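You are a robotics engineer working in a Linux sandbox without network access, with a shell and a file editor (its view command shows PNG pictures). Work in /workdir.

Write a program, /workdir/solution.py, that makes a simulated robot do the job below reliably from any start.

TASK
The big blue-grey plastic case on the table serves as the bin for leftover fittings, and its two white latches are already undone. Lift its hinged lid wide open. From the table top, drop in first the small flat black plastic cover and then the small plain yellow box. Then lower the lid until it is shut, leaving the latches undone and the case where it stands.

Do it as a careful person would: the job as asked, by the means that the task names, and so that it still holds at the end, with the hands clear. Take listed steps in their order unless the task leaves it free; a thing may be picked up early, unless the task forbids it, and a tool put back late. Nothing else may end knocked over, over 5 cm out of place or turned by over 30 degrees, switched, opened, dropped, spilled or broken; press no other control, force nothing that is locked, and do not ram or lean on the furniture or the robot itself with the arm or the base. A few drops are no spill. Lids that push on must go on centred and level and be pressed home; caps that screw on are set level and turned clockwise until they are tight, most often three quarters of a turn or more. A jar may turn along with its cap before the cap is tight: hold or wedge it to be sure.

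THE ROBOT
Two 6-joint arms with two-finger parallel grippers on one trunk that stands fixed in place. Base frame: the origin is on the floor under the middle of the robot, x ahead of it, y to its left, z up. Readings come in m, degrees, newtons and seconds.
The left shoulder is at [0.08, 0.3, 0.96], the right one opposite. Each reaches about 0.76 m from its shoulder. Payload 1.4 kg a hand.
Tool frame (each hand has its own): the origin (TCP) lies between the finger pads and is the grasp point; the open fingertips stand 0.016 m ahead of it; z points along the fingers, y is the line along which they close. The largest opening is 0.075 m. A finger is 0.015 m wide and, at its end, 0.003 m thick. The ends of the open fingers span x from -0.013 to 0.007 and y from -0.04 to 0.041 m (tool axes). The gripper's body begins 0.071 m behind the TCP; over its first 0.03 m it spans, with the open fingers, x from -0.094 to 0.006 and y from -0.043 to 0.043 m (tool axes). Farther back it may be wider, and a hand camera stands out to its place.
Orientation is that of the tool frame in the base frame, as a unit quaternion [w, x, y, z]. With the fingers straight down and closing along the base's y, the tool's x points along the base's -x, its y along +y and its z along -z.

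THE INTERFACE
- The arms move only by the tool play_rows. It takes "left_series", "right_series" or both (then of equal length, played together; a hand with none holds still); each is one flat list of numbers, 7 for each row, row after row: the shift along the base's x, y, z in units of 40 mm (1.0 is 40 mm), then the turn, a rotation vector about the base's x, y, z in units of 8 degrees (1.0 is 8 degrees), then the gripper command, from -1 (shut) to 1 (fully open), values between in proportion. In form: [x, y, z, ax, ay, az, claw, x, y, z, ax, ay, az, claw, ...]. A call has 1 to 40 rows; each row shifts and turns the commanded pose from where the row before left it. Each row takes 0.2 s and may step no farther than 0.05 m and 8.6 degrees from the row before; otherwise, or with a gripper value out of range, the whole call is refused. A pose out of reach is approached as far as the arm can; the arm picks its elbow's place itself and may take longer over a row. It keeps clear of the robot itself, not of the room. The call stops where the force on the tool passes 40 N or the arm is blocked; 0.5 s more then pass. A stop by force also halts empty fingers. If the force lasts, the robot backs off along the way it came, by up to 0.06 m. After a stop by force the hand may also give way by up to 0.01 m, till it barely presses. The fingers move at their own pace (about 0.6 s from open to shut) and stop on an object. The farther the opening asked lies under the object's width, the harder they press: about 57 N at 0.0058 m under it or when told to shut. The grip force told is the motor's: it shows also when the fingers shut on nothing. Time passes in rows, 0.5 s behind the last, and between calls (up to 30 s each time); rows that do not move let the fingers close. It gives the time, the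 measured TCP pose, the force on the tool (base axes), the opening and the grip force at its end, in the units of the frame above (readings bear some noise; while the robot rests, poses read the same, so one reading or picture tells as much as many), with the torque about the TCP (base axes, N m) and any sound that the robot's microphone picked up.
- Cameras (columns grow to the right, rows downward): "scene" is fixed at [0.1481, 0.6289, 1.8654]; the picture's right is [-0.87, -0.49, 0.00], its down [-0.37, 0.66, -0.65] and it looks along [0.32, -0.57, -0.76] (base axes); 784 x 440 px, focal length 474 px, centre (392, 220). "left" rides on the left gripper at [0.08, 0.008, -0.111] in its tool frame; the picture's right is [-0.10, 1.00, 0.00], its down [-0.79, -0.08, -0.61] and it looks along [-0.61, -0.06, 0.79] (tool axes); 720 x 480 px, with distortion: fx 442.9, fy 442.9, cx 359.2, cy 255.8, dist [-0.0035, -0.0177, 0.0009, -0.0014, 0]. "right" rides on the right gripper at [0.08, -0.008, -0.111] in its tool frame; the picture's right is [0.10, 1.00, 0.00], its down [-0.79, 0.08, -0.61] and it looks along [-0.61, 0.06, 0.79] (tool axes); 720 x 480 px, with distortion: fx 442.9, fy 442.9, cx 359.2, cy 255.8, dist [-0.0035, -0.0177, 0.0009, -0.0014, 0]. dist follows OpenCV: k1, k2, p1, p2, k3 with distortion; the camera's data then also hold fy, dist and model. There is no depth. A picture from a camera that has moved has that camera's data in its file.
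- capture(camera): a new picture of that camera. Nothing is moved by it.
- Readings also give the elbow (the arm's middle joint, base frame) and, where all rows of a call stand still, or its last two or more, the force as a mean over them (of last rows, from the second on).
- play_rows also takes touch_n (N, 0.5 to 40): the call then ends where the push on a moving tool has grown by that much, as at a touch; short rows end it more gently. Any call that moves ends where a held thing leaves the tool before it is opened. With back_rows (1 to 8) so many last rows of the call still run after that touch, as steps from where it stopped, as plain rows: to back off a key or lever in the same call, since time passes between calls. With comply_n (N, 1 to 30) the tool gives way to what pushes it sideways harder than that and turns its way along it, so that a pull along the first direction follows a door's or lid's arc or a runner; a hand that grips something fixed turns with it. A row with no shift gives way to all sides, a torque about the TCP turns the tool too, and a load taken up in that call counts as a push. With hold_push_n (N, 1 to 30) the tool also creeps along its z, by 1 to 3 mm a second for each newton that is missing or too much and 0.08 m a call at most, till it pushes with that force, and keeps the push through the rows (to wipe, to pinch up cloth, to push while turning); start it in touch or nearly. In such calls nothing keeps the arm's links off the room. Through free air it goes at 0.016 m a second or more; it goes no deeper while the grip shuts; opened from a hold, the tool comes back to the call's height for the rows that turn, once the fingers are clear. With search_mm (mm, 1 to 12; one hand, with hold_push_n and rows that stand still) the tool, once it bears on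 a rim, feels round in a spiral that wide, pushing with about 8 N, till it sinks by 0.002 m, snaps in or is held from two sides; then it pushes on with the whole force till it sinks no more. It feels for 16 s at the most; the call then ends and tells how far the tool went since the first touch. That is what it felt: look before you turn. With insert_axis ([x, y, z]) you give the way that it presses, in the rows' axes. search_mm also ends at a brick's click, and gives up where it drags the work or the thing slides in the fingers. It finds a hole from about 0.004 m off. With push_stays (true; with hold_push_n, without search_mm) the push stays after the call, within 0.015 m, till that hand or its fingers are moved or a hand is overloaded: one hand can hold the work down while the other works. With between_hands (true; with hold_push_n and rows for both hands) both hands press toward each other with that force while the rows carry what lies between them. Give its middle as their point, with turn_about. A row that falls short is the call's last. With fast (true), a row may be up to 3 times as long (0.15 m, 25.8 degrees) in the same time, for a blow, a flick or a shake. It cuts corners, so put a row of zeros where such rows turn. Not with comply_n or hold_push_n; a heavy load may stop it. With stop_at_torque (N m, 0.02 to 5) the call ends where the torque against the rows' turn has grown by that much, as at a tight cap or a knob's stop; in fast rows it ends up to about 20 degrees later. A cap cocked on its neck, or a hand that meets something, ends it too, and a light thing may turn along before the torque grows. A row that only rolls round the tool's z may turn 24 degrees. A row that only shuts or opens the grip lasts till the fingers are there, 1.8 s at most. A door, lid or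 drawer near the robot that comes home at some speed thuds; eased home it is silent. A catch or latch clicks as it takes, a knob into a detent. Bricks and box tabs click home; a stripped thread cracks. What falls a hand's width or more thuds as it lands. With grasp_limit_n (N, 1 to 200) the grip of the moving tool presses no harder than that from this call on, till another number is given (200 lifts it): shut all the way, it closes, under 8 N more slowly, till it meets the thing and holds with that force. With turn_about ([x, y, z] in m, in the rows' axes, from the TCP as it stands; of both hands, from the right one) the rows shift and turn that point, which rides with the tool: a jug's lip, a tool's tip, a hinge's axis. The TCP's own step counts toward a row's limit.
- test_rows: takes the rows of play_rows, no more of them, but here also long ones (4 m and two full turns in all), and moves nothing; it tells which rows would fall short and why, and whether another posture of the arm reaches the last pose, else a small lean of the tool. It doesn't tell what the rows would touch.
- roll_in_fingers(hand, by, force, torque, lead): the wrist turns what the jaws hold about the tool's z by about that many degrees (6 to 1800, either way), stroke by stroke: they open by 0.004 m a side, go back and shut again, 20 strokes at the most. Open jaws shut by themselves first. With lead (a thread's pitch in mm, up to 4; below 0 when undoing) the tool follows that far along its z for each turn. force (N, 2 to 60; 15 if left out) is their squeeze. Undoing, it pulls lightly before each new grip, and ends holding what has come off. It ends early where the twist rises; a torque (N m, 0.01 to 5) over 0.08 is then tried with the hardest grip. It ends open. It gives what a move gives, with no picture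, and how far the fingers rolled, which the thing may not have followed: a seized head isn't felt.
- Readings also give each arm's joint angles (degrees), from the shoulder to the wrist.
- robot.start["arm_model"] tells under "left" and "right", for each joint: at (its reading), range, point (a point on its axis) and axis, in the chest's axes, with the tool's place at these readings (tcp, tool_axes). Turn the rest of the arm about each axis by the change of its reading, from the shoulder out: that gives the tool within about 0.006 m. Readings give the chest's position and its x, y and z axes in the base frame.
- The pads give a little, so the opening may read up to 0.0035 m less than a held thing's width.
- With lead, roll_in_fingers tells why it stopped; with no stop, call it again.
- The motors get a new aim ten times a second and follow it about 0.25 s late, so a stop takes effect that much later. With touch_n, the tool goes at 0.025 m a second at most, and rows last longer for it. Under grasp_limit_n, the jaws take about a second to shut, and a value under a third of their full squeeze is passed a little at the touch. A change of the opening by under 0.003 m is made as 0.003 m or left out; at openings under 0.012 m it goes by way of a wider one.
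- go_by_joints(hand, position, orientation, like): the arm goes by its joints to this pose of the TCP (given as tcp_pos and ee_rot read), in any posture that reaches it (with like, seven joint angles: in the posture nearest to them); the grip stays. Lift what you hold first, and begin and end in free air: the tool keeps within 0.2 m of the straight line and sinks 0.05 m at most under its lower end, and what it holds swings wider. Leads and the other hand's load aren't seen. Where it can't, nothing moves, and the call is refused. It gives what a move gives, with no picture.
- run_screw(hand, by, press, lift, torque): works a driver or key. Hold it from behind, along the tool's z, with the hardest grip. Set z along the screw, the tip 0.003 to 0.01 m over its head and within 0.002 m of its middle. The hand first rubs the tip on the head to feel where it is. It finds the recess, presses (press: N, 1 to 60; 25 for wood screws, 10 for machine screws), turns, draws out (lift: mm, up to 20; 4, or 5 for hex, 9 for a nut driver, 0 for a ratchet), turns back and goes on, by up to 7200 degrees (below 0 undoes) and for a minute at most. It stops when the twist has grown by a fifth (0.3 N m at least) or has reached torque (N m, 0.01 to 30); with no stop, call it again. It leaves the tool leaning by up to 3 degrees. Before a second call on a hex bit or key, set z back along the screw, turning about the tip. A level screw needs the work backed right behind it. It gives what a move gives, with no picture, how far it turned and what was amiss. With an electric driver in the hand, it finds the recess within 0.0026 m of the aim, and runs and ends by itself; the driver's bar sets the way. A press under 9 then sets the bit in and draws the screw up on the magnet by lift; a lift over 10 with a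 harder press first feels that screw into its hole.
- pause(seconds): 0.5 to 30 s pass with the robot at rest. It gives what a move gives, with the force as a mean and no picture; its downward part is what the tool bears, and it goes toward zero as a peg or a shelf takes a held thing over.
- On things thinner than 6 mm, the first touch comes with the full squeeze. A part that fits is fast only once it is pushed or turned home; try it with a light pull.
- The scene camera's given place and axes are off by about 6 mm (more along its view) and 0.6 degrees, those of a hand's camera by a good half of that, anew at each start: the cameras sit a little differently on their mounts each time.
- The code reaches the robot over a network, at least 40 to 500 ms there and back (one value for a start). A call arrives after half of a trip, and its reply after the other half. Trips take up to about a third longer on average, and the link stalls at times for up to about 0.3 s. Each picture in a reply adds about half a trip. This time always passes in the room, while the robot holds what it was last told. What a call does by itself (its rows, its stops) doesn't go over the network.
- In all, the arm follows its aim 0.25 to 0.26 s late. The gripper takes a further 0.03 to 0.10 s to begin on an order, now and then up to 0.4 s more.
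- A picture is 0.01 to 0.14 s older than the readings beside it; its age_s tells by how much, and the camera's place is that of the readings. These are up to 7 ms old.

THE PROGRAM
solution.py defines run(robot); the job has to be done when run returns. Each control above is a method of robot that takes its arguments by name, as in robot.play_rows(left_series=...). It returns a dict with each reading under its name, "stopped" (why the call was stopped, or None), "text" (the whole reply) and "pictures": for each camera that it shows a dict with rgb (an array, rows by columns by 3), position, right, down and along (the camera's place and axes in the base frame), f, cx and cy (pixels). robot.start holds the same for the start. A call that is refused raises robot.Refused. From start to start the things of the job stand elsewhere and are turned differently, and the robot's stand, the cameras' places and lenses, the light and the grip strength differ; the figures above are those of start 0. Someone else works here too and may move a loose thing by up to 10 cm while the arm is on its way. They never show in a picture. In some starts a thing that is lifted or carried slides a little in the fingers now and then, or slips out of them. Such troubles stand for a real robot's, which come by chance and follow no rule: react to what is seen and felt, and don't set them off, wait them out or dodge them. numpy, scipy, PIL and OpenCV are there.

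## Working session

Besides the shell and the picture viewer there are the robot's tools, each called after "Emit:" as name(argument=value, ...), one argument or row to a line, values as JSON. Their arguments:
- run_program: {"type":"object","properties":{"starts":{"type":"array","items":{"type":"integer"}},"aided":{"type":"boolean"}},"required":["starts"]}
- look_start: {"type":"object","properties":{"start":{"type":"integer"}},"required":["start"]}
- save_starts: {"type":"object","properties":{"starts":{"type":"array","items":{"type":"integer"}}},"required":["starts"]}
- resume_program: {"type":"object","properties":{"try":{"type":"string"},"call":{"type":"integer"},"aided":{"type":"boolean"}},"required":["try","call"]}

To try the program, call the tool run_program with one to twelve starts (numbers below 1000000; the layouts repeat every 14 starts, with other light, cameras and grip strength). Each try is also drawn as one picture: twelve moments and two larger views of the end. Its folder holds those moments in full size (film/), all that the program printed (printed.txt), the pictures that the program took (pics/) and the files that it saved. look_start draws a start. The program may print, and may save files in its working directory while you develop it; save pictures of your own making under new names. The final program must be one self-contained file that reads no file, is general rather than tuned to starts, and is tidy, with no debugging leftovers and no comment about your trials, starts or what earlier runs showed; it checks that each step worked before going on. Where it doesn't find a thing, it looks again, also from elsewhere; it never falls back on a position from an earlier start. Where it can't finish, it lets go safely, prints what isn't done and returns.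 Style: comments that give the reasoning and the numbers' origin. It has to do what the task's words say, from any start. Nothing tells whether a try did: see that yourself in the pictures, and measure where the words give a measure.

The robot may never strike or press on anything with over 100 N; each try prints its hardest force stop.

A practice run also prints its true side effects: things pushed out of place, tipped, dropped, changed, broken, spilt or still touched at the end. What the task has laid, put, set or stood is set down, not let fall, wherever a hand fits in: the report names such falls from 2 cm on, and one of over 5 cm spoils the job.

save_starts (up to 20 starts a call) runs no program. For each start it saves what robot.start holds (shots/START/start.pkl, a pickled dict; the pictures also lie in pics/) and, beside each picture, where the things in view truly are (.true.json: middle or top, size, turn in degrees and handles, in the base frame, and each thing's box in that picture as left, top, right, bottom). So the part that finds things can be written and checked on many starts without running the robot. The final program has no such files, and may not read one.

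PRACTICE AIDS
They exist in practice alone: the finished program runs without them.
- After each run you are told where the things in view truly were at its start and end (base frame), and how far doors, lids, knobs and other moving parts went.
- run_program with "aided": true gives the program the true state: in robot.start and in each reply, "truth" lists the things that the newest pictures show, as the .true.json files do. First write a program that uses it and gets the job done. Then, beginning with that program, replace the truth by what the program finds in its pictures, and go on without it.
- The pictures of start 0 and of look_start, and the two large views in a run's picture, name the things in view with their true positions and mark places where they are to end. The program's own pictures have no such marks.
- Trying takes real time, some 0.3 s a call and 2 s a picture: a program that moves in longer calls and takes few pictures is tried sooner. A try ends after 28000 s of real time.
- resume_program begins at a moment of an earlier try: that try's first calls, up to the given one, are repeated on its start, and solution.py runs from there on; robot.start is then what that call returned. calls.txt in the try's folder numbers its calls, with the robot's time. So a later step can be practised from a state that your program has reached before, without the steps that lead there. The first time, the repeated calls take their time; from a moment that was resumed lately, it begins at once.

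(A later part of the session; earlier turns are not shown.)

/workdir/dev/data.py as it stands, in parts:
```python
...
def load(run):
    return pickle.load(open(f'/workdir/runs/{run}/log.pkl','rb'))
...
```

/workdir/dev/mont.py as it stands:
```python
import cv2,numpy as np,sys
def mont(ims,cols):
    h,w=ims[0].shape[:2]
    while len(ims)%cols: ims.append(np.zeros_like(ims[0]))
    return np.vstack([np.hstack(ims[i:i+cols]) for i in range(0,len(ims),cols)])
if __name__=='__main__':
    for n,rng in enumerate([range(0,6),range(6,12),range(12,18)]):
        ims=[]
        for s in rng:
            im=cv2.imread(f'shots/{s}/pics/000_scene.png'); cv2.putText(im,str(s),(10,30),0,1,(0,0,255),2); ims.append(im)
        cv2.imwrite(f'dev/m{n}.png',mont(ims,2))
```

```bash
cd /workdir && cat src/e_job.py
```

```text
# ---------------------------------------------------------------- the job

# The two holds on the lid, as tool poses in the case's frame; `out` draws the hand back from it.
# Their headings and leans are those that keep the wrists inside their limits all the way.
def hook(angle, out=0.0):
    """The open right hand, with the tip of its lower finger 1 cm under the tab."""
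    tip = lid_pose(angle)((-0.015, -0.151 - out, 0.108))
    return Pose(pos=tip) @ pointing(85, 76, 90) @ shift(0.001, OPENING / 2, -FINGERTIP)


def over_tab(angle):
    """The same finger on top of the lid, 2 cm behind its front edge."""
    return shift(0, 0.03, 0.022) @ hook(angle)


def cage(angle, out=0.0):
    """The left hand, with one finger over and one under the lid's left edge, 22 cm from the hinge."""
    return lid_pose(angle) @ shift(-0.1665 - out, -0.072, 0.114) @ pointing(5, 90, 90)


HANDOVER = 24    # the gap beside the left hand is then 9 cm, enough for its lower finger and body
DIP = 2.1        # the hook goes in this much under the lid's angle: 11 mm under the tab
WIDE_OPEN = 88   # from here on the lid stands by itself
ANY_ANGLE = (*range(0, WIDE_OPEN, 10), *range(WIDE_OPEN, LID_STOP + 1, 2))
NEARLY_SHUT = (0, 1, 2, 4, 7, 10, 15, 20)
SQUEEZE = 12     # newtons: many times either thing's weight, and no harm to a light box

# Tool poses in the case's frame from which each hand's camera sees most of the case.
OVERVIEW = {"left": shift(-0.26, -0.05, 0.22) @ pointing(0, 40, 0),
            "right": shift(0.03, -0.42, 0.19) @ pointing(80, 25, 0)}
# Joint angles from which it sees the table ahead, from high above anything on it.
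LOOKOUT = {"left": np.array([-15, -15, 70, 65, 0, 0]), "right": np.array([35, -15, 70, 65, 0, 0])}
# Places in the case's frame to look at for a thing: before the case first, then all round it
# as far as the arms reach. A look covers about 10 cm to each side.
SEARCH = [(0.03, -0.29), (-0.05, -0.23), (0.15, -0.25), (-0.03, -0.38), (-0.15, -0.28), (0.27, -0.2),
          (0.12, -0.35), (-0.26, -0.12), (0.29, -0.05), (-0.27, 0.05)]


class Job:
    def __init__(self, robot):
        self.robot, self.estimate = robot, Estimate()
        self.arms = {hand: Arm(robot, self.estimate, hand) for hand in BASES}
        self.left, self.right = self.arms["left"], self.arms["right"]
        self.case = self.estimate.case
        self.lid = 0                 # its angle
        self.calibrated = {"scene"}  # cameras whose mounts need no look at the fingers any more
        self.on_table = {}           # each thing's box, as last seen
        self.seen_at = []            # every place on the table where one of them has been
        self.in_case = []            # the room that the things take up in the case
        self.holding = None          # the grasp on the thing that is being carried
        self.rng = np.random.default_rng(0)

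    # ---- seeing

    def picture(self, name):
        """A new view from this camera, with the robot's own parts masked."""
        at_rest = self.robot.pause(seconds=0.5)  # pictures are a little older than their readings
        for arm in self.arms.values():
            arm.read(at_rest)
        own = self.arms.get(name)
        view = View(self.robot.capture(camera=name)["pictures"][name], name, own and own.q)
        if name not in self.calibrated and self.estimate.see_fingers(view, own.opening):
            self.calibrated.add(name)
        self.estimate.correct(view)
        for arm in self.arms.values():
            for part in arm_parts(arm.hand, arm.angles(), arm.opening, arm is own):
                view.hide(part)
        return view

    def sees_case(self, view, lid_angles=None):
        """Whether the view shows the case with its lid at one of these angles; if so, note which."""
        angle = self.estimate.see_case(view, [self.lid] if lid_angles is None else lid_angles)
        if angle is not None:
            self.lid = angle
        return angle is not None

    def look_at(self, target, hands=BASES, unlike=None):
        """A view of this point from whichever of these hands sees it best, or None if none can."""
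        options = {hand: viewpoint(hand, target, self.scenery(), unlike, self.rng) for hand in hands}
        hand = min(options, key=lambda hand: options[hand][0])
        if options[hand][0] == np.inf:
            return None
        arm = self.take_turn(hand)
        arm.grip = OPENING
        self.go(arm, options[hand][1])
        return self.picture(hand)

    def survey(self, arm, lid_angles=None):
        """See the case with this hand's camera, from other places if need be."""
        self.go_by_case(arm, OVERVIEW[arm.hand])
        if self.sees_case(self.picture(arm.hand), lid_angles):
            return
        for x in (-0.12, 0, -0.19):  # along its front edge
            view = self.look_at(self.case()((x, -0.14, 0.11)), [arm.hand])
            if view and self.sees_case(view, lid_angles):
                return
        raise Trouble(f"the {arm.hand} hand's camera does not make out the case")

    def find_case(self):
        for arm in self.arms.values():
            if arm.pose().pos[2] < TABLE + 0.1:  # up first, so as not to sweep over the table
                arm.slide(shift(0, 0, 0.1) @ arm.pose())
            arm.swing([PARKED[arm.hand]])
        for name in ("scene", "right", "left"):
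            if name in self.arms:
                self.arms[name].swing([LOOKOUT[name]])
            view = self.picture(name)
            if name in self.arms:
                self.arms[name].swing([PARKED[name]])
            self.estimate.guess_case(spot_case(view))
            if self.sees_case(view):
                return
        raise Trouble("the case is not to be seen")

    def measure_lid(self):
        """Find how far the lid is open, with both hands away from it."""
        self.estimate.loosen_case()
        self.park(self.left)
        self.park(self.right)
        if not self.sees_case(self.picture("scene"), ANY_ANGLE):
            self.survey(self.left, ANY_ANGLE)

    # ---- getting about

    def scenery(self):
        return placed(self.case(), open_case(self.lid))

    def around(self, thing):
        """What a hand has to keep clear of when it reaches for this thing."""
        return self.scenery() + [b for other, b in self.on_table.items() if other != thing]

    def go(self, arm, goal, load=(), **options):
        """Swing to these joint angles, above all that may stand on the table and clear of the case."""
        points = np.vstack([hand_points(max(arm.opening, arm.grip)), *load])
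        other = self.arms[OTHER[arm.hand]]
        obstacles = self.scenery() + [CLUTTER] + arm_boxes(other.hand, other.q)
        arm.swing(route(arm.hand, arm.angles(), goal, points, obstacles), **options)

    def go_by_case(self, arm, pose):
        arm.grip = OPENING
        self.go(arm, inverse(arm.hand, self.case() @ pose))

    def lift(self, arm, points, obstacles):
        """Rise to the height of travel: directly if that is free, else back along the fingers first."""
        ways = [way_out(arm.hand, arm.pose(), back, points) for back in (0, 0.03, 0.06)]
        costs = tightness(arm.hand, np.array(ways), points, obstacles) + (0, 0.005, 0.01)
        arm.swing(ways[costs.argmin()][1:], 3, pace=0.025)

    def park(self, arm):
        if abs(arm.angles() - PARKED[arm.hand]).max() > 10:
            self.go(arm, PARKED[arm.hand])

    def take_turn(self, hand):
        """One arm works over the table at a time."""
        self.park(self.arms[OTHER[hand]])
        return self.arms[hand]

    # ---- the lid

    def lead(self, arm, hold, start, end, pace):
        """Move a hand along the lid's arc, in steps of 2 degrees."""
        angles = np.linspace(start, end, int(abs(end - start) / 2) + 2)[1:]
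        arm.follow(inverse(arm.hand, self.case() @ hold(angles)), pace=pace)

    def angle_at(self, arm, hold):
        """The lid angle that this hand stands at, or None if it is over 3 cm from that hold's arc."""
        angles = np.arange(-5, LID_STOP + 5, 0.2)
        gaps = np.linalg.norm((self.case() @ hold(angles)).pos - arm.pose().pos, axis=1)
        return angles[gaps.argmin()] if gaps.min() < 0.03 else None

    def hook_angle(self):
        """The angle of a lid that rests on the right hand's lower fingertip."""
        _, y, z = (self.case().inv() @ self.right.pose())((0, -OPENING / 2, FINGERTIP)) - HINGE
        return np.degrees(np.arctan2(z, -y)) - 1.3  # the tab's underside is 7 mm over the hinge

    def approach_tab(self, lid_angles):
        """Bring the right hand before the tab, with two looks on the way; False if both fail."""
        self.go_by_case(self.right, hook(max(self.lid, 8), 0.1))
        seen = False
        for above, out in ((1, 0.075), (-1.5, 0.035)):
            self.right.slide(self.case() @ hook(self.lid + above, out))
            seen |= self.sees_case(self.picture("right"), lid_angles)
        return seen

    def lift_by_tab(self):
        """Put the hook under the tab and lift the lid to the handover. Returns the angle asked.

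        The soft arm trails what is asked by about 1 degree for each newton that the lid takes."""
        asked = self.lid - DIP
        self.right.slide(self.case() @ hook(asked), pace=0.01)
        self.right.settle(self.case() @ hook(asked))
        while (missing := HANDOVER - self.hook_angle()) > 1:
            if asked - self.hook_angle() > 25:
                raise Trouble("the lid does not give way")
            step = min(missing, 8)
            self.lead(self.right, hook, asked, asked + step, 0.01)
            asked += step
        return asked

    def lower_by_tab(self, start):
        """Ease the lid home, lower the hook until it is free of the tab, and draw it out."""
        self.lead(self.right, hook, start, min(start, 6), 0.01)
        self.lead(self.right, hook, min(start, 6), -DIP, 0.005)
        self.right.settle(self.case() @ hook(-DIP), 0.003)
        self.right.slide(self.case() @ hook(-1.5, 0.04), pace=0.015)
        self.right.slide(self.case() @ hook(4, 0.09))
        self.lid = 0

    def unhook(self, start, lid):
        """Take the hook from under a lid that the left hand has taken over at this angle."""
        self.lead(self.right, hook, start, lid - 4, 0.01)
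        self.right.slide(self.case() @ hook(lid - 4, 0.08))

    def enter_cage(self):
        """Put the left fingers round the lid's edge; False if a light pinch does not find it there.

        The edge is about 25 mm thick. With play between the fingers, the hinge alone guides it."""
        self.left.slide(self.case() @ cage(self.lid), pace=0.015)
        self.left.set_grip(0, grasp_limit_n=5)
        found = 0.014 < self.left.opening < 0.036
        self.left.set_grip(0.042)
        if not found:
            self.leave_cage(self.lid)
        return found

    def leave_cage(self, angle):
        self.left.set_grip(OPENING)
        self.left.slide(self.case() @ cage(angle, 0.09))

    def swing_open(self):
        """Lead the lid in the left hand to just short of its stop, and leave it standing."""
        self.lead(self.left, cage, self.lid, LID_STOP - 1, 0.015)
        self.lid = LID_STOP - 1
        self.leave_cage(self.lid)

    def take_shut_lid(self):
        """Lift the lid by its tab and hand it over to the left hand; False if that fails."""
        self.survey(self.right)
        self.survey(self.left)
        self.go_by_case(self.left, cage(HANDOVER, 0.08))
        self.sees_case(self.picture("left"))
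        if not self.approach_tab([self.lid]):
            return False
        asked = self.lift_by_tab()
        self.lid = self.hook_angle()
        self.sees_case(self.picture("left"), [0, *self.lid + np.arange(-6, 5, 2)])
        if self.lid == 0 or not self.enter_cage():
            self.lower_by_tab(asked)
            return False
        handover, self.lid = self.lid, self.lid + 10  # off the hook, yet under its upper finger
        self.lead(self.left, cage, handover, self.lid, 0.01)
        self.unhook(asked, handover)
        return True

    def take_open_lid(self):
        """Take a lid that stands open into the left hand; False if that fails."""
        self.park(self.right)
        self.survey(self.left)
        self.lid = min(self.lid, LID_STOP - 3)
        self.go_by_case(self.left, cage(self.lid, 0.08))
        return self.enter_cage()

    def open_lid(self):
        for _ in range(3):
            if self.take_shut_lid() if self.lid < HANDOVER else self.take_open_lid():
                self.swing_open()
            self.measure_lid()
            if self.lid >= WIDE_OPEN:
                return
        raise Trouble("the lid does not stay open")

    def lower_lid(self):
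        """Lower the lid with the left hand, take it over by its tab and ease it home."""
        self.survey(self.right)
        if not self.take_open_lid():
            return
        self.lead(self.left, cage, self.lid, HANDOVER, 0.015)
        self.left.set_grip(OPENING)
        self.lid = HANDOVER - 6  # it sinks with the lower finger
        self.estimate.loosen_case()
        self.approach_tab(self.lid + np.arange(-3, 4))  # unseen will do: there is room under it now
        asked = self.lift_by_tab()
        self.leave_cage(HANDOVER)
        self.lower_by_tab(asked)

    def press_lid(self):
        """Press down a lid that its weight does not shut; asking 10 degrees too far gives 10 N."""
        self.go_by_case(self.right, over_tab(self.lid + 12))
        self.lead(self.right, over_tab, self.lid + 12, -10, 0.01)
        self.lead(self.right, over_tab, -10, 12, 0.02)

    def shut_lid(self):
        for _ in range(4):
            if self.lid > HANDOVER + 10:
                self.lower_lid()
            elif self.lid > 0:
                self.press_lid()
            self.measure_lid()
            if self.lid < HANDOVER:  # a narrow gap only shows from near
                self.survey(self.right, NEARLY_SHUT)
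                self.park(self.right)
            if self.lid == 0:
                return
        raise Trouble("the lid does not shut")

    # ---- the two things

    def find(self, thing, near=None):
        """Note where the thing rests on the table; False if it is nowhere to be seen.

        Something of its colour on the floor can pass for it in one view, but not at the same
        place from a second side. So each sighting gets up to three more looks."""
        places = [self.case()((x, y, 0.02)) for x, y in SEARCH]
        for place in places if near is None else [near, *places]:
            earlier, eye = None, None
            for _ in range(4):
                view = self.look_at(place, unlike=eye)
                if view is None:
                    break
                self.sees_case(view)
                seen = spot_thing(view, thing, placed(self.case(), case_body() + case_lid(self.lid)))
                if seen is None:
                    break
                if earlier and same_place(earlier.box, seen.box) and max(earlier.score, seen.score) > SURE:
                    self.on_table[thing] = max(earlier, seen, key=lambda each: each.score).box
                    self.seen_at.append(self.on_table[thing].pose.pos)
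                    return True
                earlier, eye, place = seen, view.pose.pos, seen.box.pose.pos
        self.on_table.pop(thing, None)
        return False

    def choose_grasp(self, thing):
        """The easiest grasp and its spot in the case, or two Nones if there is no such pair."""
        plans = [(grasp, spot_in_case(grasp, self.case(), self.scenery() + self.in_case))
                 for hand in BASES for grasp in grasps(hand, self.on_table[thing], self.around(thing))]
        return min((plan for plan in plans if plan[1].cost < 1),
                   key=lambda plan: plan[0].cost + plan[1].cost, default=(None, None))

    def reach(self, thing, grasp):
        """Bring the fingers to the thing. Returns the pose there, or None if it has been moved.

        A last look from just before it takes out the errors that the arm has in this posture."""
        arm, resting = self.take_turn(grasp.hand), self.on_table[thing]
        arm.grip = grasp.opening
        self.go(arm, grasp.way[-1])
        arm.swing(grasp.way[-2:1:-1], 3)
        seen = examine(self.picture(arm.hand), thing, resting, 0.01)
        if seen.score < LIKELY or not same_place(resting, seen.box):
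            arm.swing(grasp.way[3:], 3)
            return None
        goal = seen.box.pose @ resting.pose.inv() @ grasp.pose
        short = goal @ shift(0, 0, -0.008)  # the lag is mended before the fingertips near the table
        arm.slide(goal @ shift(0, 0, -0.025), pace=0.015)
        arm.slide(short, pace=0.01)
        arm.settle(short, 0.002)
        arm.settle(goal)
        return goal

    def pull_clear(self, thing):
        """Drag a flat thing out from what hems it in, under the shut fingertips; False if it can't be."""
        obstacles = self.around(thing)
        under_case = self.case()(surface(box((-0.165, 0.165), (-0.115, 0.115), (0, 0))))  # 3 cm may overhang
        pull, plan = best_drag(self.on_table[thing], np.r_[self.seen_at, under_case], obstacles)
        if plan is None:
            return False
        arm, goal = self.arms[plan.hand], self.reach(thing, plan)
        if goal is not None:
            pressing = shift(0, 0, -0.015) @ goal  # about 5 N on the soft arm
            arm.slide(pressing, pace=0.005)
            arm.follow(inverse(arm.hand, straight(pressing, shift(*pull) @ pressing)), pace=0.005)
            self.lift(arm, hand_points(0), obstacles)
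        return True

    def grips_something(self, arm):
        """Shut the fingers: both things are thicker than 8 mm every way."""
        arm.set_grip(0, grasp_limit_n=SQUEEZE)
        return arm.opening > 0.008

    def release(self, grasp):
        arm = self.arms[grasp.hand]
        arm.set_grip(grasp.width + RELEASE)
        self.holding = None
        self.lift(arm, hand_points(arm.grip), self.scenery())

    def carry(self, thing, grasp, spot):
        """Take the thing from between the fingers into the case, and let go of it there.

        Returns whether it was held all the way, and where it last was."""
        arm, load = self.arms[grasp.hand], surface(grasp.held)
        held = self.grips_something(arm) and abs(arm.opening - grasp.width) < 0.007  # across, not askew
        if held:
            self.holding = grasp
            try:
                self.lift(arm, np.r_[hand_points(grasp.width), load], self.around(thing))
                self.go(arm, spot.way[-1], [load], step=3, pace=0.025)
                arm.swing(spot.way[-2::-1], 2, pace=0.015)
            except Stopped:  # a slip stops the move, too
                if self.grips_something(arm):
                    raise
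            held = self.grips_something(arm)
        last_place = (arm.pose() @ grasp.held.pose).pos
        self.release(grasp)
        if held and self.grips_something(arm):
            self.holding = grasp
            raise Trouble(f"the {thing.name} stays in the fingers")
        return held, last_place

    def stow(self, thing):
        """Get the thing from the table into the case, whatever happens to it on the way."""
        place = self.on_table[thing].pose.pos if thing in self.on_table else None
        over_case, pulls = False, 0
        for _ in range(10):
            if not self.find(thing, place):
                if over_case:  # it slipped above the case and lies nowhere round it
                    break
                raise Trouble(f"the {thing.name} is not to be seen")
            place, over_case = self.on_table[thing].pose.pos, False
            grasp, spot = self.choose_grasp(thing)
            # A grasp that costs over 0.04 is both tight and skew.
            if (grasp is None or grasp.cost > 0.04) and pulls < 3 and self.pull_clear(thing):
                pulls += 1
            elif grasp is None:
                raise Trouble(f"no hand can get round the {thing.name}")
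            elif self.reach(thing, grasp) is not None:
                delivered, place = self.carry(thing, grasp, spot)
                if delivered:
                    break
                over_case = (abs(self.case().inv()(place)[:2]) < INSIDE + 0.03).all()
                place[2] = TABLE + 0.02
        else:
            raise Trouble(f"the {thing.name} could not be held")
        self.on_table.pop(thing, None)
        self.in_case.append(Box(shift(*place[:2], TABLE + CONTENTS), np.array([0.035, 0.035, 0.02])))

    def stow_cover(self):
        self.find(YELLOW_BOX)  # so as not to knock it over
        self.stow(COVER)

    # ---- when a step fails

    def put_back(self):
        """Set a thing that is still held down where it was taken from."""
        if grasp := self.holding:
            arm, load = self.arms[grasp.hand], surface(grasp.held)
            self.lift(arm, np.r_[hand_points(grasp.width), load], self.scenery())
            self.go(arm, grasp.way[-1], [load], step=3, pace=0.025)
            arm.swing(grasp.way[-2::-1], 2, pace=0.01)
            self.release(grasp)

    def leave_lid(self):
        """Take a lid that rests on a hand to where it stays by itself: wide open, or shut."""
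        caged, hooked = self.angle_at(self.left, cage), self.angle_at(self.right, hook)
        if caged is None:
            if hooked is not None:
                self.lower_by_tab(hooked)
            return
        if hooked is not None:
            self.unhook(hooked, min(hooked, caged - 6))
        self.lid = caged
        self.swing_open()

    def rise(self):
        for arm in self.arms.values():
            self.lift(arm, hand_points(arm.opening), self.scenery())

    def let_go(self):
        """Leave everything at rest and take the hands away, as far as each part of that can be done."""
        for part in (self.put_back, self.leave_lid, self.rise, self.measure_lid):
            with suppress(Trouble, self.robot.Refused):
                part()

    def manage(self, step):
        """Do a step, a second time if it fails; False, with the hands clear, if it fails again."""
        for _ in range(2):
            try:
                step()
                return True
            except (Trouble, self.robot.Refused) as trouble:
                print(f"Trouble: {trouble}.")
                self.let_go()
        return False


def run(robot):
    job = Job(robot)
    steps = [("find the case", job.find_case),
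             ("open the lid", job.open_lid),
             ("put in the black cover", job.stow_cover),
             ("put in the yellow box", partial(job.stow, YELLOW_BOX)),
             ("shut the lid", job.shut_lid)]
    while steps and job.manage(steps[0][1]):
        steps.pop(0)
    if steps:
        print("Not done:", "; ".join(name for name, _ in steps))
    else:
        print("Done: the cover and the box are in the case, and its lid is shut.")
```

```bash
cd /workdir && cat dev/devhooks.py; cat dev/lg.sh; ls dev runs | head -100
```

```text
# ======== development wrappers
import pickle, os, json, traceback
np.set_printoptions(precision=1,suppress=True,linewidth=170)
SHOTS=[]; TRUTH={}; LAST={}
FORCE=json.load(open('/workdir/dev/force.json'))
_log=open('log.txt','w')
def note(*a): print(*a,file=_log,flush=True)
def mm(d): return np.r_[d[:3]*1e3,d[3:]]
def lidnow(): return TRUTH.get('hinge case lid',{}).get('now')
class Spy:
    def __init__(s,r): s._r=r; s.calls=0
    def __getattr__(s,n):
        f=getattr(s._r,n)
        if n not in('capture','play_rows','pause'): return f
        def g(**k):
            rep=f(**k); LAST['reply']=rep; s.calls+=1
            for t in rep.get('truth') or []: TRUTH[t['name']]=t
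            if n=='play_rows':
                LAST['force']=np.array(rep[('left' if 'left_series' in k else 'right')+'_wrist_force'])
                if rep['stopped'] or 'out of reach' in rep['text']: note('STOP',s.calls,rep['stopped'],'|',[l for l in rep['text'].split('\n') if 'reach' in l or 'stopped' in l])
            return rep
        return g
def wrap(owner,name):
    def deco(f):
        old=getattr(owner,name) if owner else globals()[name]
        def new(*a,**k): return f(old,*a,**k)
        setattr(owner,name,new) if owner else globals().__setitem__(name,new)
    return deco
_cm=colour_maps
def colour_maps(rgb): LAST['rgb']=rgb; return _cm(rgb)
def paint(view,boxes,col):
    im=view.canvas; pts,px,_=projected_outline(view,partial(outline,boxes),Pose(),0.004)
    for uv in px[view.shows(px)]: cv2.circle(im,(int(round(uv[0])),int(round(uv[1]))),1,col,-1)
    cv2.imwrite(f'v{view.number:02d}.jpg',im)
@wrap(Job,'picture')
def _(old,job,name):
    view=old(job,name); pic=dict(LAST['reply']['pictures'][name]); pic['rgb']=cv2.imencode('.png',np.asarray(pic['rgb']))[1]
    SHOTS.append(dict(pic=pic,name=name,q=view.q,state=job.estimate.state.copy(),spread=job.estimate.spread.copy(),lid=job.lid,
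        arms={h:(a.q,a.opening) for h,a in job.arms.items()},truth=dict(TRUTH),call=job.robot.calls))
    im=LAST['rgb'][...,::-1].copy(); im[view.free==0]=im[view.free==0]//4*3+np.array([0,0,20],np.uint8)
    view.canvas,view.number=im,len(SHOTS); cv2.imwrite(f'v{view.number:02d}.jpg',im); LAST['job']=job
    return view
@wrap(None,'fit_outline')
def _(old,view,colour,*a,**k):
    f=old(view,colour,*a,**k); LAST.setdefault('fits',[]).append((colour,f.matches,round(float(f.share),2))); return f
@wrap(Job,'sees_case')
def _(old,job,view,lid_angles=None):
    LAST['fits']=[]
    if FORCE.get('blind')==view.name and len(SHOTS)<3 or FORCE.get('blind2') and len(SHOTS)<3: ok=False
    else: ok=old(job,view,lid_angles)
    b=max(LAST['fits'],key=lambda f:f[1]*f[2],default=('',0,0))
    note('LOOK',view.number,view.name,'seen',round(float(job.lid),1) if ok else None,'true',lidnow(),b[2],b[0],b[1])
    paint(view,placed(job.case(),case_body()+case_lid(job.lid)),(0,255,0) if ok else (0,0,255)); return ok
def _true(thing):
    t=TRUTH.get({'black':'stay cover','yellow':'bit box'}[thing.colour]); c=TRUTH.get('hinge case')
    if t and c: return (shift(*c['centre'][:2],TABLE)@turn(Z,c['yaw'])).inv()@shift(*t['centre'])@turn(Z,t['yaw']),t
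    return None,None
def thing_error(thing,seen):
    b=seen.box; p,t=_true(thing); r=LAST['job'].case().inv()@b.pose
    return (round(float(seen.score),2),round(b.half[2]*2e3),str(np.round(r.pos*1e3).astype(int)),round(yaw_of(r)))+(() if p is None else ('err',str(np.round((r.pos-p.pos)*1e3).astype(int)),round((yaw_of(r)-yaw_of(p)+90)%180-90),t['tilt']))
def true_in_case(thing):
    p,t=_true(thing); return p and (str(np.round(p.pos*1e3).astype(int)),round(yaw_of(p)),t['tilt'],t['foot_top_z'])
@wrap(None,'spot_thing')
def _(old,view,thing,scenery):
    LAST['spotting']=True; seen=old(view,thing,scenery); LAST['spotting']=False
    note('FIND',thing.colour,seen and thing_error(thing,seen))
    if seen: paint(view,[seen.box],(255,0,255))
    return seen
@wrap(None,'examine')
def _(old,view,thing,guess,doubt):
    seen=old(view,thing,guess,doubt)
    if not LAST.get('spotting'): note('PRE',view.number,mm(guess.pose.step_to(seen.box.pose))[[0,1,2,5]],thing_error(thing,seen)); paint(view,[seen.box],(255,0,255))
    return seen
@wrap(Job,'lead')
def _(old,job,arm,hold,start,end,pace):
    LAST['leads']=LAST.get('leads',0)+1
    if LAST['leads'] in FORCE.get('fail_lead',[]):
        old(job,arm,hold,start,(start+end)/2,pace); note('INJECTED in lead',hold.__name__,start,end); arm.aim=arm.aim; raise Stopped('injected')
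    old(job,arm,hold,start,end,pace); note('lead',LAST['leads'],arm.hand,hold.__name__,round(start,1),round(end,1),mm((job.case()@hold(end)).step_to(arm.pose())),LAST['force'])
@wrap(Job,'choose_grasp')
def _(old,job,thing):
    g,sp=old(job,thing); note('PLAN',g and (g.hand,round(g.cost*1e3),round(sp.cost*1e3),round(g.width*1e3))); return g,sp
@wrap(Job,'grips_something')
def _(old,job,arm):
    r=old(job,arm); note('grip',round(arm.opening*1e3,1),end='') if 0 else note('GRIP',round(arm.opening*1e3,1)); return r
@wrap(Job,'go')
def _(old,job,arm,goal,load=(),**k):
    old(job,arm,goal,load,**k)
    if len(load) and FORCE.get('fail_carry') and not LAST.get('failed_carry'): LAST['failed_carry']=True; note('INJECTED in carry'); raise Stopped('injected')
@wrap(Job,'carry')
def _(old,job,thing,grasp,spot):
    r=old(job,thing,grasp,spot); note('CARRY',r[0],np.round(job.case().inv()(r[1])*1e3)); return r
@wrap(Job,'pull_clear')
def _(old,job,thing):
    r=old(job,thing); note('PULL',r); return r
@wrap(Job,'let_go')
def _(old,job):
    note('LET GO',traceback.format_exc().split('\n')[-4:]); old(job)
@wrap(Job,'shut_lid')
def _(old,job):
    old(job)
    if FORCE.get('press'): job.press_lid(); job.measure_lid()
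_run=run
def run(robot):
    try: _run(Spy(robot))
    finally: pickle.dump(dict(shots=SHOTS),open('log.pkl','wb'))
# lg.sh run: short log
for d in /workdir/runs/$1*; do echo "== $(basename $d)"; grep -v "^lead" $d/log.txt | sed "s/np.True_/T/;s/np.False_/F/;s/'//g;s/  */ /g;s/\[ /[/g" | awk '/^LOOK/{printf "L%s%s:%s/%s(%s%s) ",$2,substr($3,1,1),$5,$7,$8,($9=="dark"?"D":""); l=1; next} /^GRIP/{printf "g%s ",$2; l=1; next} {l=0; print substr($0,1,170)} END{print ""}'; cat $d/printed.txt; done
dev:
arm.pkl
arm1.py
arm2.py
ba.py
ba2.py
cmap.py
cov.pkl
data.py
devhooks.py
dim.pkl
dim2.pkl
err.py
feas.py
fit1.pkl
fit1.py
fit2.py
force.json
infos.pkl
kin.py
lg.sh
lib.py
mk.sh
mont.py
pnp1.py
show.py
t1.py
t2.py
t3.py
t_case.py
t_cov.py
t_cov2.py
t_cov3.py
t_cov4.py
t_disp.py
t_over.py
t_plan.py
t_plan2.py
t_plan3.py
t_plan4.py
t_plan5.py
t_plan6.py
t_show.py
t_things.py
tab.py
tips.py
tips2.py
tips3.py
util.py
vis.py
x_cal.py
z.png
zoom.py

runs:
002_start8
003_start10
003_start15
003_start3
003_start5
003_start7
004_start8
005_start10
006_start10
007_start10
008_start10
008_start17
008_start5
008_start8
009_start10
009_start5
010_start0
010_start1
010_start19
010_start2
010_start3
010_start4
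011_start11
011_start12
011_start13
011_start19
011_start6
011_start7
011_start8
011_start9
```

```bash
cd /workdir && grep -H "^PRE" runs/011_*/log.txt runs/010_*/log.txt | sed 's/runs\///;s/\/log.txt//' | cut -c1-170; cat dev/show.py
```

```text
011_start11:PRE 14 [-2.8 10.7  2.1 -0. ] (0.85, 16, '[ -16 -324   12]', 44, 'err', '[-4  3  4]', 1, 0)
011_start11:PRE 17 [-4.7  8.4  3.8  0.1] (0.83, 16, '[ -28 -315   12]', 58, 'err', '[-3  3  4]', 0, 0)
011_start11:PRE 20 [-2.8  9.1  2.8  0.2] (0.81, 16, '[ -22 -319   12]', 52, 'err', '[-4  3  4]', 1, 0)
011_start11:PRE 23 [ 0.9  0.8  2.6 -1.2] (1.0, 78, '[ -56 -229   42]', 30, 'err', '[-3 -2  3]', 0, 0)
011_start12:PRE 13 [-12.5  44.7  -3.2  10.6] (0.18, 16, '[  -3 -291    6]', -157, 'err', '[-62 -33  -2]', 12, 0)
011_start12:PRE 16 [-12.3   4.3  11.8   0.8] (0.64, 16, '[  53 -261   19]', -169, 'err', '[-6 -3 11]', 0, 0)
011_start12:PRE 19 [ 1.3  1.1  0.1 -0.2] (0.99, 78, '[ -54 -231   42]', 30, 'err', '[ 0 -3  3]', 0, 0)
011_start13:PRE 14 [-1.1  0.9  1.7  0.6] (0.98, 16, '[   4 -336    9]', 67, 'err', '[ 0 -3  1]', 1, 0)
011_start13:PRE 17 [ 1.1  0.2  2.5 -0.6] (0.99, 78, '[ -55 -229   42]', 29, 'err', '[-2 -2  3]', -1, 0)
011_start19:PRE 14 [-1.2 -2.1  1.3 -0.3] (0.9, 16, '[ 123 -249    6]', -1, 'err', '[ 1 -4 -2]', -1, 0)
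011_start19:PRE 17 [-1.2  0.8 -4.1 -0.7] (0.95, 16, '[  82 -262    4]', 179, 'err', '[-1  0 -4]', 0, 0)
011_start19:PRE 20 [-1.1 -0.4 -0.2  0.1] (0.98, 16, '[  46 -282    6]', 179, 'err', '[ 0 -2 -2]', -1, 0)
011_start19:PRE 23 [-0.5  0.3 -3.4 -0.6] (0.95, 78, '[ -55 -226   37]', 29, 'err', '[-2  1 -2]', -1, 0)
011_start6:PRE 13 [-5.2 -3.7 16.5  0.4] (0.85, 16, '[  65 -290   22]', -164, 'err', '[-3 -7 14]', 0, 0)
011_start6:PRE 16 [ 1.3  1.5 -0.7 -0.4] (1.0, 78, '[ -57 -226   38]', 29, 'err', '[-3  1 -1]', -1, 0)
011_start7:PRE 14 [ 2.1  3.8  4.  -0.1] (1.0, 16, '[  84 -276    8]', 147, 'err', '[2 1 0]', 1, 0)
011_start7:PRE 17 [ 0.4 10.  -0.9  0.4] (0.73, 16, '[  72 -273    5]', 147, 'err', '[-3  4 -3]', 1, 0)
011_start7:PRE 20 [-0.4  0.6  2.5 -0.4] (0.98, 78, '[ -54 -229   42]', 30, 'err', '[-1 -2  3]', 0, 0)
011_start8:PRE 13 [ 3.3  0.9 -0.7  0.5] (0.87, 16, '[  44 -303   16]', 46, 'err', '[3 3 8]', 1, 0)
011_start8:PRE 16 [ 2.1 -0.5 -1.7  0.6] (1.0, 78, '[ -56 -230   41]', 31, 'err', '[-3 -2  2]', 1, 0)
011_start9:PRE 13 [ 2.6 -0.3 -5.4  1.3] (0.83, 16, '[  73 -278    3]', 49, 'err', '[-1 -1 -5]', 1, 0)
011_start9:PRE 16 [ 2.5 -1.   1.2 -1.4] (0.99, 78, '[ -55 -228   42]', 29, 'err', '[-1 -1  3]', -1, 0)
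010_start0:PRE False [18.2 -4.9  1.   0.   0.  -0.5] ('[40.  8. 20.]', '[ 302.5 -372.2   20.8]', 60, 'err', '[314.6 -21.2  12.8]', 35, 0)
010_start0:PRE True [-1.2  8.   1.2  0.   0.   0.4] ('[40. 20.  8.]', '[ -13.7 -348.1   10.7]', 25, 'err', '[-1.6  2.9  2.7]', 0, 0)
010_start0:PRE True [0.1 7.7 1.6 0.  0.  0.1] ('[40. 20.  8.]', '[  -6.9 -354.8   10.5]', -165, 'err', '[-1.1  3.   2.5]', 0, 0)
010_start0:PRE True [-1.8 -0.7  1.3  0.   0.  -0.5] ('[21. 15. 39.]', '[ -54.2 -230.9   41.5]', 29, 'err', '[-0.7 -3.7  2.5]', -1, 0)
010_start1:PRE False [23.1 35.1  2.6  0.   0.   0.6] ('[40. 20.  8.]', '[-111.8  -71.    14. ]', -179, 'err', '[-81.6 270.9   6. ]', 79, 0)
010_start1:PRE True [-2.7  3.  -1.7  0.   0.  -0.1] ('[40. 20.  8.]', '[ -33.  -344.1   10.2]', 101, 'err', '[-2.9 -2.2  2.2]', -1, 0)
010_start1:PRE True [-2.9 -2.   1.1  0.   0.  -0.7] ('[21. 15. 39.]', '[ -57.2 -230.    41. ]', 29, 'err', '[-3.7 -2.8  2. ]', -1, 0)
010_start19:PRE True [  1.5 -23.9   6.7   0.    0.   -0.3] ('[40.  8. 20.]', '[-174.   222.1   29.1]', 112, 'err', '[-295.8  467.    21.1]', -68, 0)
010_start19:PRE True [ 0.2 -0.4  2.1  0.   0.  -0. ] ('[40. 20.  8.]', '[ 121.5 -249.    12.4]', 179, 'err', '[-0.3 -4.1  4.4]', -1, 0)
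010_start19:PRE True [ 3.9 -0.6  2.8  0.   0.   0.1] ('[40. 20.  8.]', '[  83.  -265.1   12.5]', -180, 'err', '[2.6 0.3 4.5]', 0, 0)
010_start19:PRE True [ 1.5  0.3 -1.6  0.   0.  -1. ] ('[21. 15. 39.]', '[ -58.3 -228.    41. ]', 29, 'err', '[-4.7 -0.8  2. ]', -1, 0)
010_start2:PRE True [0.5 5.5 4.3 0.  0.  0.7] ('[40. 20.  8.]', '[ -13.9 -324.    13.2]', 43, 'err', '[-1.2  2.   5.2]', 1, 0)
010_start2:PRE True [-0.4  0.   0.   0.   0.  -0.9] ('[21. 15. 39.]', '[ -53.4 -228.4   38.7]', 30, 'err', '[ 0.2 -1.2 -0.3]', 0, 0)
010_start3:PRE True [ 2.   8.1 11.7  0.   0.   1.1] ('[40. 20.  8.]', '[  19.9 -324.9   15.3]', -168, 'err', '[0.4 6.8 7.3]', 1, 0)
010_start3:PRE True [ 0.2 -0.9  0.6  0.   0.  -0.4] ('[21. 15. 39.]', '[ -53.5 -231.    41.1]', 30, 'err', '[ 0.  -3.7  2.1]', 0, 0)
010_start4:PRE True [-3.4  1.2 -3.   0.   0.   0. ] ('[40. 20.  8.]', '[  -1.6 -332.     8. ]', 45, 'err', '[ 1.1 -4.7  0. ]', 0, 0)
010_start4:PRE True [-0.6 -1.6  1.9  0.   0.  -0.5] ('[21. 15. 39.]', '[ -53.7 -230.5   40.6]', 30, 'err', '[-0.2 -3.2  1.6]', 0, 0)
import cv2,sys,numpy as np
sys.path.insert(0,'/workdir/dev')
from mont import mont
# show.py cols scale files...
cols=int(sys.argv[1]); sc=float(sys.argv[2]); ims=[]
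for f in sys.argv[3:]:
    im=cv2.imread(f); c=np.zeros((480,784,3),np.uint8)
    if im.shape[0]>480 or im.shape[1]>784:
        k=min(480/im.shape[0],784/im.shape[1]); im=cv2.resize(im,None,fx=k,fy=k,interpolation=cv2.INTER_AREA)
    c[:im.shape[0],:im.shape[1]]=im[:480,:784]
    c=cv2.resize(c,None,fx=sc,fy=sc,interpolation=cv2.INTER_AREA if sc<1 else cv2.INTER_CUBIC)
    cv2.putText(c,'/'.join(f.split('/')[-3:]).replace('/pics','').replace('/film',''),(4,14),0,0.45,(0,255,255),1); ims.append(c)
cv2.imwrite('/workdir/dev/z.png',mont(ims,cols))
```

```bash
cd /workdir && python3 dev/show.py 2 1 runs/011_start6/v13.jpg runs/011_start12/v16.jpg runs/011_start8/v13.jpg runs/011_start9/v13.jpg; grep -B6 -A3 "^PRE 13" runs/011_start6/log.txt | cut -c1-170;  grep -B6 -A3 "^PRE 16" runs/011_start12/log.txt | cut -c1-170
```

```text
FIND yellow (1.0, 78, '[ -50 -232   42]', 30, 'err', '[ 4 -5  3]', 0, 0)
LOOK 11 right seen 98.0 true 97.0 0.68 blue 52
FIND black (1.0, 16, '[  68 -284    6]', -164, 'err', '[ 0 -1 -2]', 0, 0)
LOOK 12 right seen 98.0 true 97.0 0.88 blue 71
FIND black (0.96, 16, '[  72 -283    7]', -164, 'err', '[ 3 -1 -1]', 0, 0)
PLAN ('left', 13, 3, 40)
PRE 13 [-5.2 -3.7 16.5  0.4] (0.85, 16, '[  65 -290   22]', -164, 'err', '[-3 -7 14]', 0, 0)
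GRIP 39.5
GRIP 39.5
GRIP 0.0
PRE 13 [-12.5  44.7  -3.2  10.6] (0.18, 16, '[  -3 -291    6]', -157, 'err', '[-62 -33  -2]', 12, 0)
LOOK 14 right seen 96.0 true 96.6 0.83 blue 49
FIND black (0.94, 16, '[  66 -259    8]', -169, 'err', '[ 7 -1  0]', 0, 0)
LOOK 15 left seen None true 96.6 0.67 blue 4
FIND black (0.82, 16, '[  65 -261   10]', -169, 'err', '[ 6 -3  2]', 0, 0)
PLAN ('left', 22, 3, 40)
PRE 16 [-12.3   4.3  11.8   0.8] (0.64, 16, '[  53 -261   19]', -169, 'err', '[-6 -3 11]', 0, 0)
GRIP 39.6
GRIP 39.6
GRIP 0.0
```

View /workdir/dev/z.png

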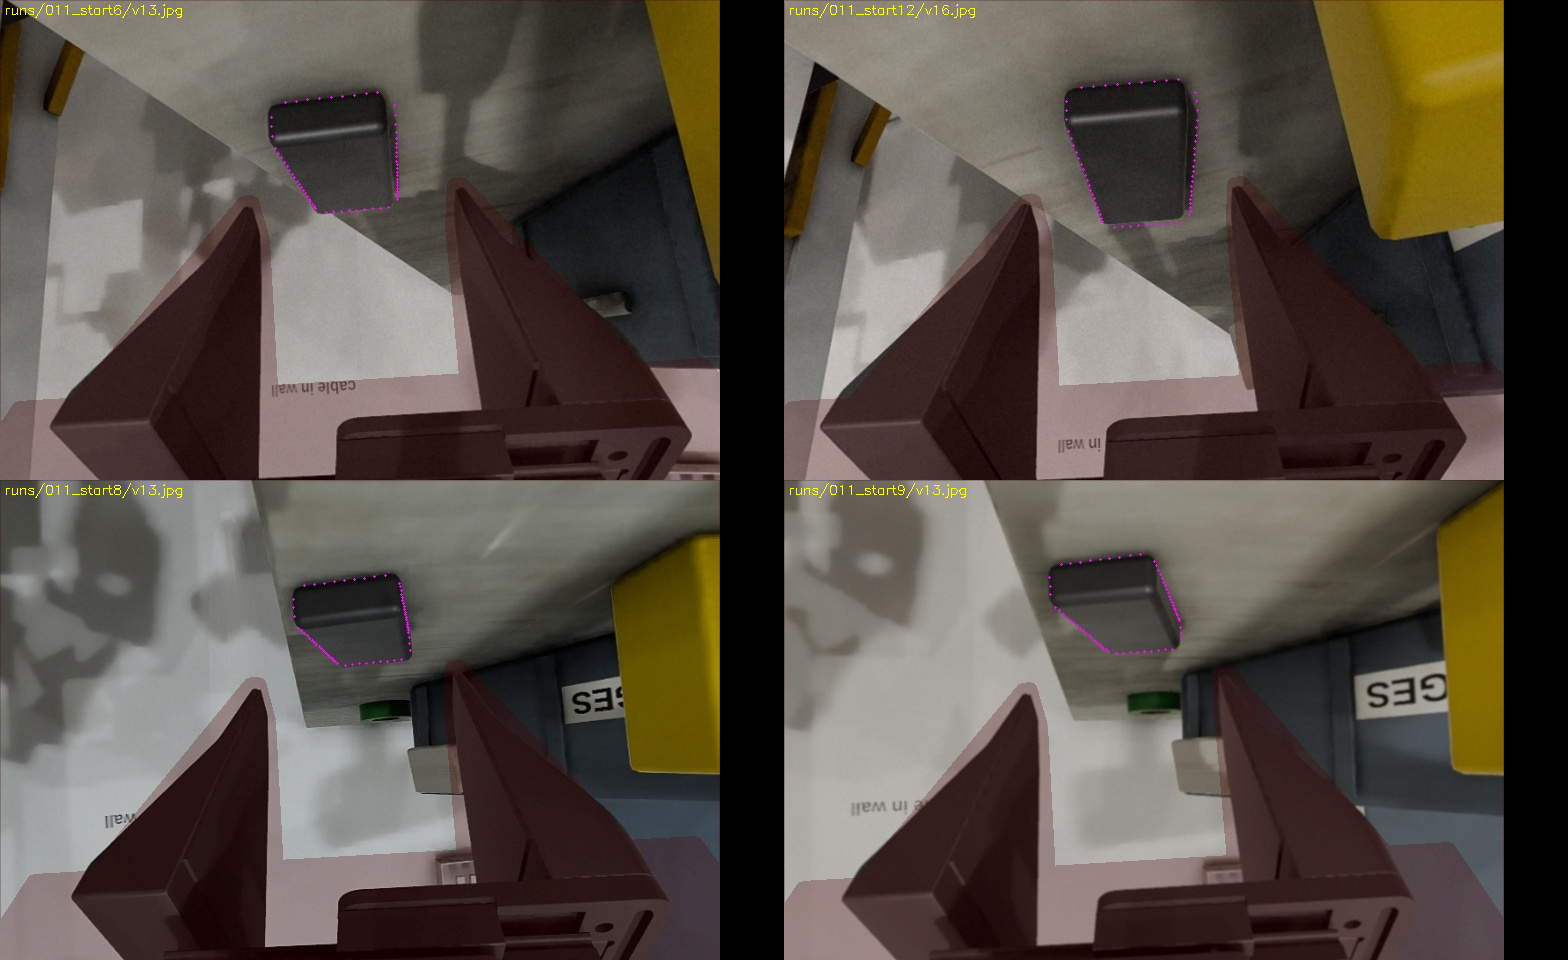

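```bash
cd /workdir && ls runs/011_start6 runs/011_start6/film runs/011_start6/pics | head -90; sed -n 1,400p runs/011_start6/calls.txt | cut -c1-120 | sed -n 95,135p
```

```text
runs/011_start6:
calls.txt
film
film.png
log.pkl
log.txt
pics
printed.txt
solution.py
v01.jpg
v02.jpg
v03.jpg
v04.jpg
v05.jpg
v06.jpg
v07.jpg
v08.jpg
v09.jpg
v10.jpg
v11.jpg
v12.jpg
v13.jpg
v14.jpg
v15.jpg
v16.jpg
v17.jpg
v18.jpg
v19.jpg
v20.jpg
v21.jpg
v22.jpg

runs/011_start6/film:
00_0s.png
01_16s.png
02_37s.png
03_54s.png
04_74s.png
05_96s.png
06_124s.png
07_165s.png
08_202s.png
09_240s.png
10_302s.png
11_345s.png

runs/011_start6/pics:
000_left.json
000_left.png
000_right.json
000_right.png
000_scene.json
000_scene.png
007_scene.json
007_scene.png
011_right.json
011_right.png
015_left.json
015_left.png
019_left.json
019_left.png
024_right.json
024_right.png
028_right.json
028_right.png
038_left.json
038_left.png
057_scene.json
057_scene.png
061_right.json
061_right.png
067_left.json
067_left.png
072_right.json
072_right.png
076_right.json
076_right.png
082_left.json
082_left.png
104_right.json
104_right.png
109_left.json
109_left.png
115_right.json
115_right.png
135_right.json
135_right.png
139_left.json
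139_left.png
151_right.json
95 230.5 s play_rows
96 233.5 s play_rows
97 236.5 s play_rows
98 239.6 s play_rows
99 242.6 s play_rows
100 243.7 s play_rows
101 245.1 s play_rows
102 246.9 s play_rows
103 251.2 s play_rows
104 255.0 s play_rows
105 256.1 s pause
106 256.1 s capture
107 261.4 s play_rows
108 263.8 s play_rows
109 264.8 s pause
110 264.9 s capture
111 269.0 s play_rows
112 271.1 s play_rows
113 275.7 s play_rows
114 277.1 s play_rows
115 285.1 s play_rows
116 286.4 s play_rows
117 290.2 s play_rows
118 291.4 s play_rows
119 292.4 s pause
120 292.5 s capture
121 296.7 s play_rows
122 297.8 s pause
123 297.9 s capture
124 301.9 s play_rows
125 302.7 s play_rows
126 304.9 s play_rows
127 306.3 s play_rows
128 307.4 s play_rows
129 309.8 s play_rows
130 312.8 s play_rows
131 315.4 s play_rows
132 316.2 s play_rows
133 317.7 s play_rows
134 319.7 s play_rows
135 325.3 s play_rows
```

```bash
cd /workdir && sed -n 80,98p runs/011_start6/calls.txt; ls runs/011_start12/pics | grep png | tr '\n' ' '; python3 - <<'E'
import pickle
for s,n in ((6,13),(12,16)):
    d=pickle.load(open(f'runs/011_start{s}/log.pkl','rb'))['shots'][n-1]; print(s,d['call'],d['name'],d['q'].round(1),d['state'][21:27].round(2), d['state'][9:15].round(4))
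E
sed -n 92,112p runs/011_start12/calls.txt
```

```text
80 189.6 s capture
81 194.5 s play_rows
82 202.3 s play_rows
83 203.4 s pause
84 203.4 s capture
85 215.2 s play_rows
86 221.8 s play_rows
87 223.4 s play_rows
88 224.5 s pause
89 224.5 s capture
90 226.2 s play_rows
91 227.3 s play_rows
92 228.1 s play_rows
93 228.8 s play_rows
94 229.7 s play_rows
95 230.5 s play_rows
96 233.5 s play_rows
97 236.5 s play_rows
98 239.6 s play_rows
000_left.png 000_right.png 000_scene.png 007_scene.png 011_right.png 015_left.png 019_left.png 024_right.png 028_right.png 038_left.png 057_scene.png 061_right.png 067_left.png 072_right.png 076_right.png 082_left.png 089_right.png 094_left.png 099_left.png 120_left.png 125_right.png 129_right.png 149_right.png 154_left.png 166_right.png 169_right.png 185_scene.png 188_right.png 6 62 left [-51.4  47.5  39.6  59.2  26.2 -29.8] [-0.31 -1.17  1.26 -2.32 -3.76  1.47] [ 0.001   0.0008  0.0009 -0.1539 -0.0373  0.0065]
12 75 left [-46.7  50.4  31.   68.1  15.1 -24. ] [ 0.97 -0.69  1.1   0.3  -0.51 -0.66] [ 0.0025  0.0007  0.0023 -0.2578  0.1345 -0.1289]
92 224.3 s pause
93 224.4 s capture
94 234.4 s play_rows
95 242.6 s play_rows
96 243.7 s pause
97 243.8 s capture
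98 249.5 s play_rows
99 250.9 s play_rows
100 251.9 s pause
101 252.0 s capture
102 253.7 s play_rows
103 254.8 s play_rows
104 255.6 s play_rows
105 256.4 s play_rows
106 257.2 s play_rows
107 257.9 s play_rows
108 258.7 s play_rows
109 261.7 s play_rows
110 264.7 s play_rows
111 267.5 s play_rows
112 270.5 s play_rows
```

```bash
cd /workdir && cat > solution.py <<'E'
import numpy as np
def run(robot):
    s=robot.start
    print(s['left_tcp_pos'],s['left_width'])
    r=robot.capture(camera='left'); print([t for t in r['truth'] if 'cover' in t['name']])
    r=robot.play_rows(left_series=[0,0,0.5,0,0,0,-1]*3+[0,0,0,0,0,0,-1]*2); print(r['left_tcp_pos'],r['left_width'])
    r=robot.capture(camera='left'); print([t for t in r['truth'] if 'cover' in t['name']])
    r=robot.capture(camera='scene')
E
```

```text
(no output)
```

Emit:
resume_program(
  try="011_start6",
  call=96,
  aided=true,
)

```text
start 6: the program ran to its end; ended at 235 s after 4 calls; force stops 0; side effects: yellow bit box is still touched; picture: runs/012_start6/film.png
truly, at the start (base frame, m): hinge case lid middle [0.57, 0.159, 0.994], turned to -0.0 degrees (shut 0.0, open 100.0); stay cover middle [0.488, -0.119, 0.888], turned -14.0 degrees; hinge case middle [0.57, 0.16, 0.93], turned -30.0 degrees; bit box middle [0.41, -0.01, 0.919], turned -180.0 degrees; hinge case right latch middle [0.574, -0.053, 0.952], turned to 80.0 degrees (shut 0.0, open 80.0); hinge case left latch middle [0.384, 0.057, 0.952], turned to 80.0 degrees (shut 0.0, open 80.0); socket parts drawer middle [0.524, 0.157, 0.749], slid to 0.0 (shut 0.0, open 0.372); breakers drawer middle [0.524, 0.612, 0.749], slid to 0.0 (shut 0.0, open 0.372); small wall unit middle [0.41, -0.68, 0.725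], turned -90.0 degrees
truly, at the end (base frame, m): hinge case lid middle [0.66, 0.315, 1.127], turned to 97.1 degrees (shut 0.0, open 100.0); stay cover middle [0.61, 0.175, 0.893], turned -44.0 degrees; hinge case middle [0.57, 0.16, 0.93], turned -30.0 degrees; bit box middle [0.411, -0.01, 0.919], turned 179.0 degrees; hinge case left latch middle [0.384, 0.058, 0.952], turned to 80.0 degrees (shut 0.0, open 80.0); cup hinge middle [0.522, 0.085, 0.895], turned -32.0 degrees; hinge case right latch middle [0.574, -0.052, 0.952], turned to 80.0 degrees (shut 0.0, open 80.0); cup hinge middle [0.419, 0.146, 0.895], turned -29.0 degrees; hinge plate middle [0.6, 0.031, 0.889], turned -24.0 degrees; cup hinge middle [0.568, 0.164, 0.895], turned -36.0 degrees; cup hinge middle [0.464, 0.224, 0.895], turned -28.0 degrees; hinge plate middle [0.636, 0.095, 0.889], turned -36.0 degrees; hinge plate middle [0.673, 0.159, 0.889], turned -31.0 degrees; cup hinge middle [0.612, 0.241, 0.895], turned -24.0 degrees; cup hinge middle [0.509, 0.302, 0.895], turned -36.0 degrees; pipe bender lever middle [0.532, 0.592, 0.945], turned to 0.0 degrees (shut 0.0, open 100.0)
truly, parts that move: hinge case lid turns from 0 (shut) to 100 (open) degrees: -0 at the start, -0 to 97.1 on the way, 97.1 at the end; hinge case right latch turns from 0 (shut) to 80 (open) degrees: 80 at the start, 80 to 80 on the way, 80 at the end; hinge case left latch turns from 0 (shut) to 80 (open) degrees: 80 at the start, 80 to 80 on the way, 80 at the end; socket parts drawer slides from 0 (shut) to 372 (open) mm: 0 at the start, 0 to 0 on the way, 0 at the end; breakers drawer slides from 0 (shut) to 372 (open) mm: 0 at the start, 0 to 0 on the way, 0 at the end; pipe bender lever turns from 0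 (shut) to 100 (open) degrees: 0 at the start, 0 to 0 on the way, 0 at the end; last length of the pipe in the bender turns from 0 (shut) to 30 (open) degrees: 0 at the start, 0 to 0 on the way, 0 at the end; pipe bender roller turns from 0 (shut) to 360 (open) degrees: 0 at the start, 0 to 0 on the way, 0 at the end
[0.2711, 0.4615, 1.0693] 0.0749
[{'name': 'stay cover', 'centre': [0.61, 0.175, 0.893], 'size': [0.08, 0.04, 0.016], 'yaw': -44.0, 'tilt': 0, 'foot_top_z': [0.885, 0.901]}]
[0.2717, 0.4615, 1.1285] 0.0543
[{'name': 'stay cover', 'centre': [0.61, 0.175, 0.893], 'size': [0.08, 0.04, 0.016], 'yaw': -44.0, 'tilt': 0, 'foot_top_z': [0.885, 0.901]}]
```

```bash
cd /workdir && grep -n capture runs/011_start6/calls.txt | tr '\n' ';'; echo; sed -n 60,76p runs/011_start6/calls.txt; sed -n 73,90p runs/011_start12/calls.txt
```

```text
6:6 10.7 s capture;9:9 17.0 s capture;12:12 21.2 s capture;15:15 26.4 s capture;19:19 35.2 s capture;22:22 38.4 s capture;30:30 49.4 s capture;43:43 86.8 s capture;46:46 97.0 s capture;50:50 113.9 s capture;54:54 128.6 s capture;57:57 137.7 s capture;62:62 154.1 s capture;80:80 189.6 s capture;84:84 203.4 s capture;89:89 224.5 s capture;106:106 256.1 s capture;110:110 264.9 s capture;120:120 292.5 s capture;123:123 297.9 s capture;138:138 330.7 s capture;141:141 338.7 s capture;
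60 152.9 s play_rows
61 154.0 s pause
62 154.1 s capture
63 155.2 s play_rows
64 156.4 s play_rows
65 157.2 s play_rows
66 158.0 s play_rows
67 158.7 s play_rows
68 159.6 s play_rows
69 162.6 s play_rows
70 165.2 s play_rows
71 169.0 s play_rows
72 171.9 s play_rows
73 173.1 s play_rows
74 174.5 s play_rows
75 176.3 s play_rows
76 180.8 s play_rows
73 189.4 s play_rows
74 190.4 s pause
75 190.6 s capture
76 191.6 s play_rows
77 192.8 s play_rows
78 193.6 s play_rows
79 194.6 s play_rows
80 195.4 s play_rows
81 196.2 s play_rows
82 197.0 s play_rows
83 199.9 s play_rows
84 202.5 s play_rows
85 206.5 s play_rows
86 209.5 s play_rows
87 210.7 s play_rows
88 212.9 s play_rows
89 214.7 s play_rows
90 219.1 s play_rows
```

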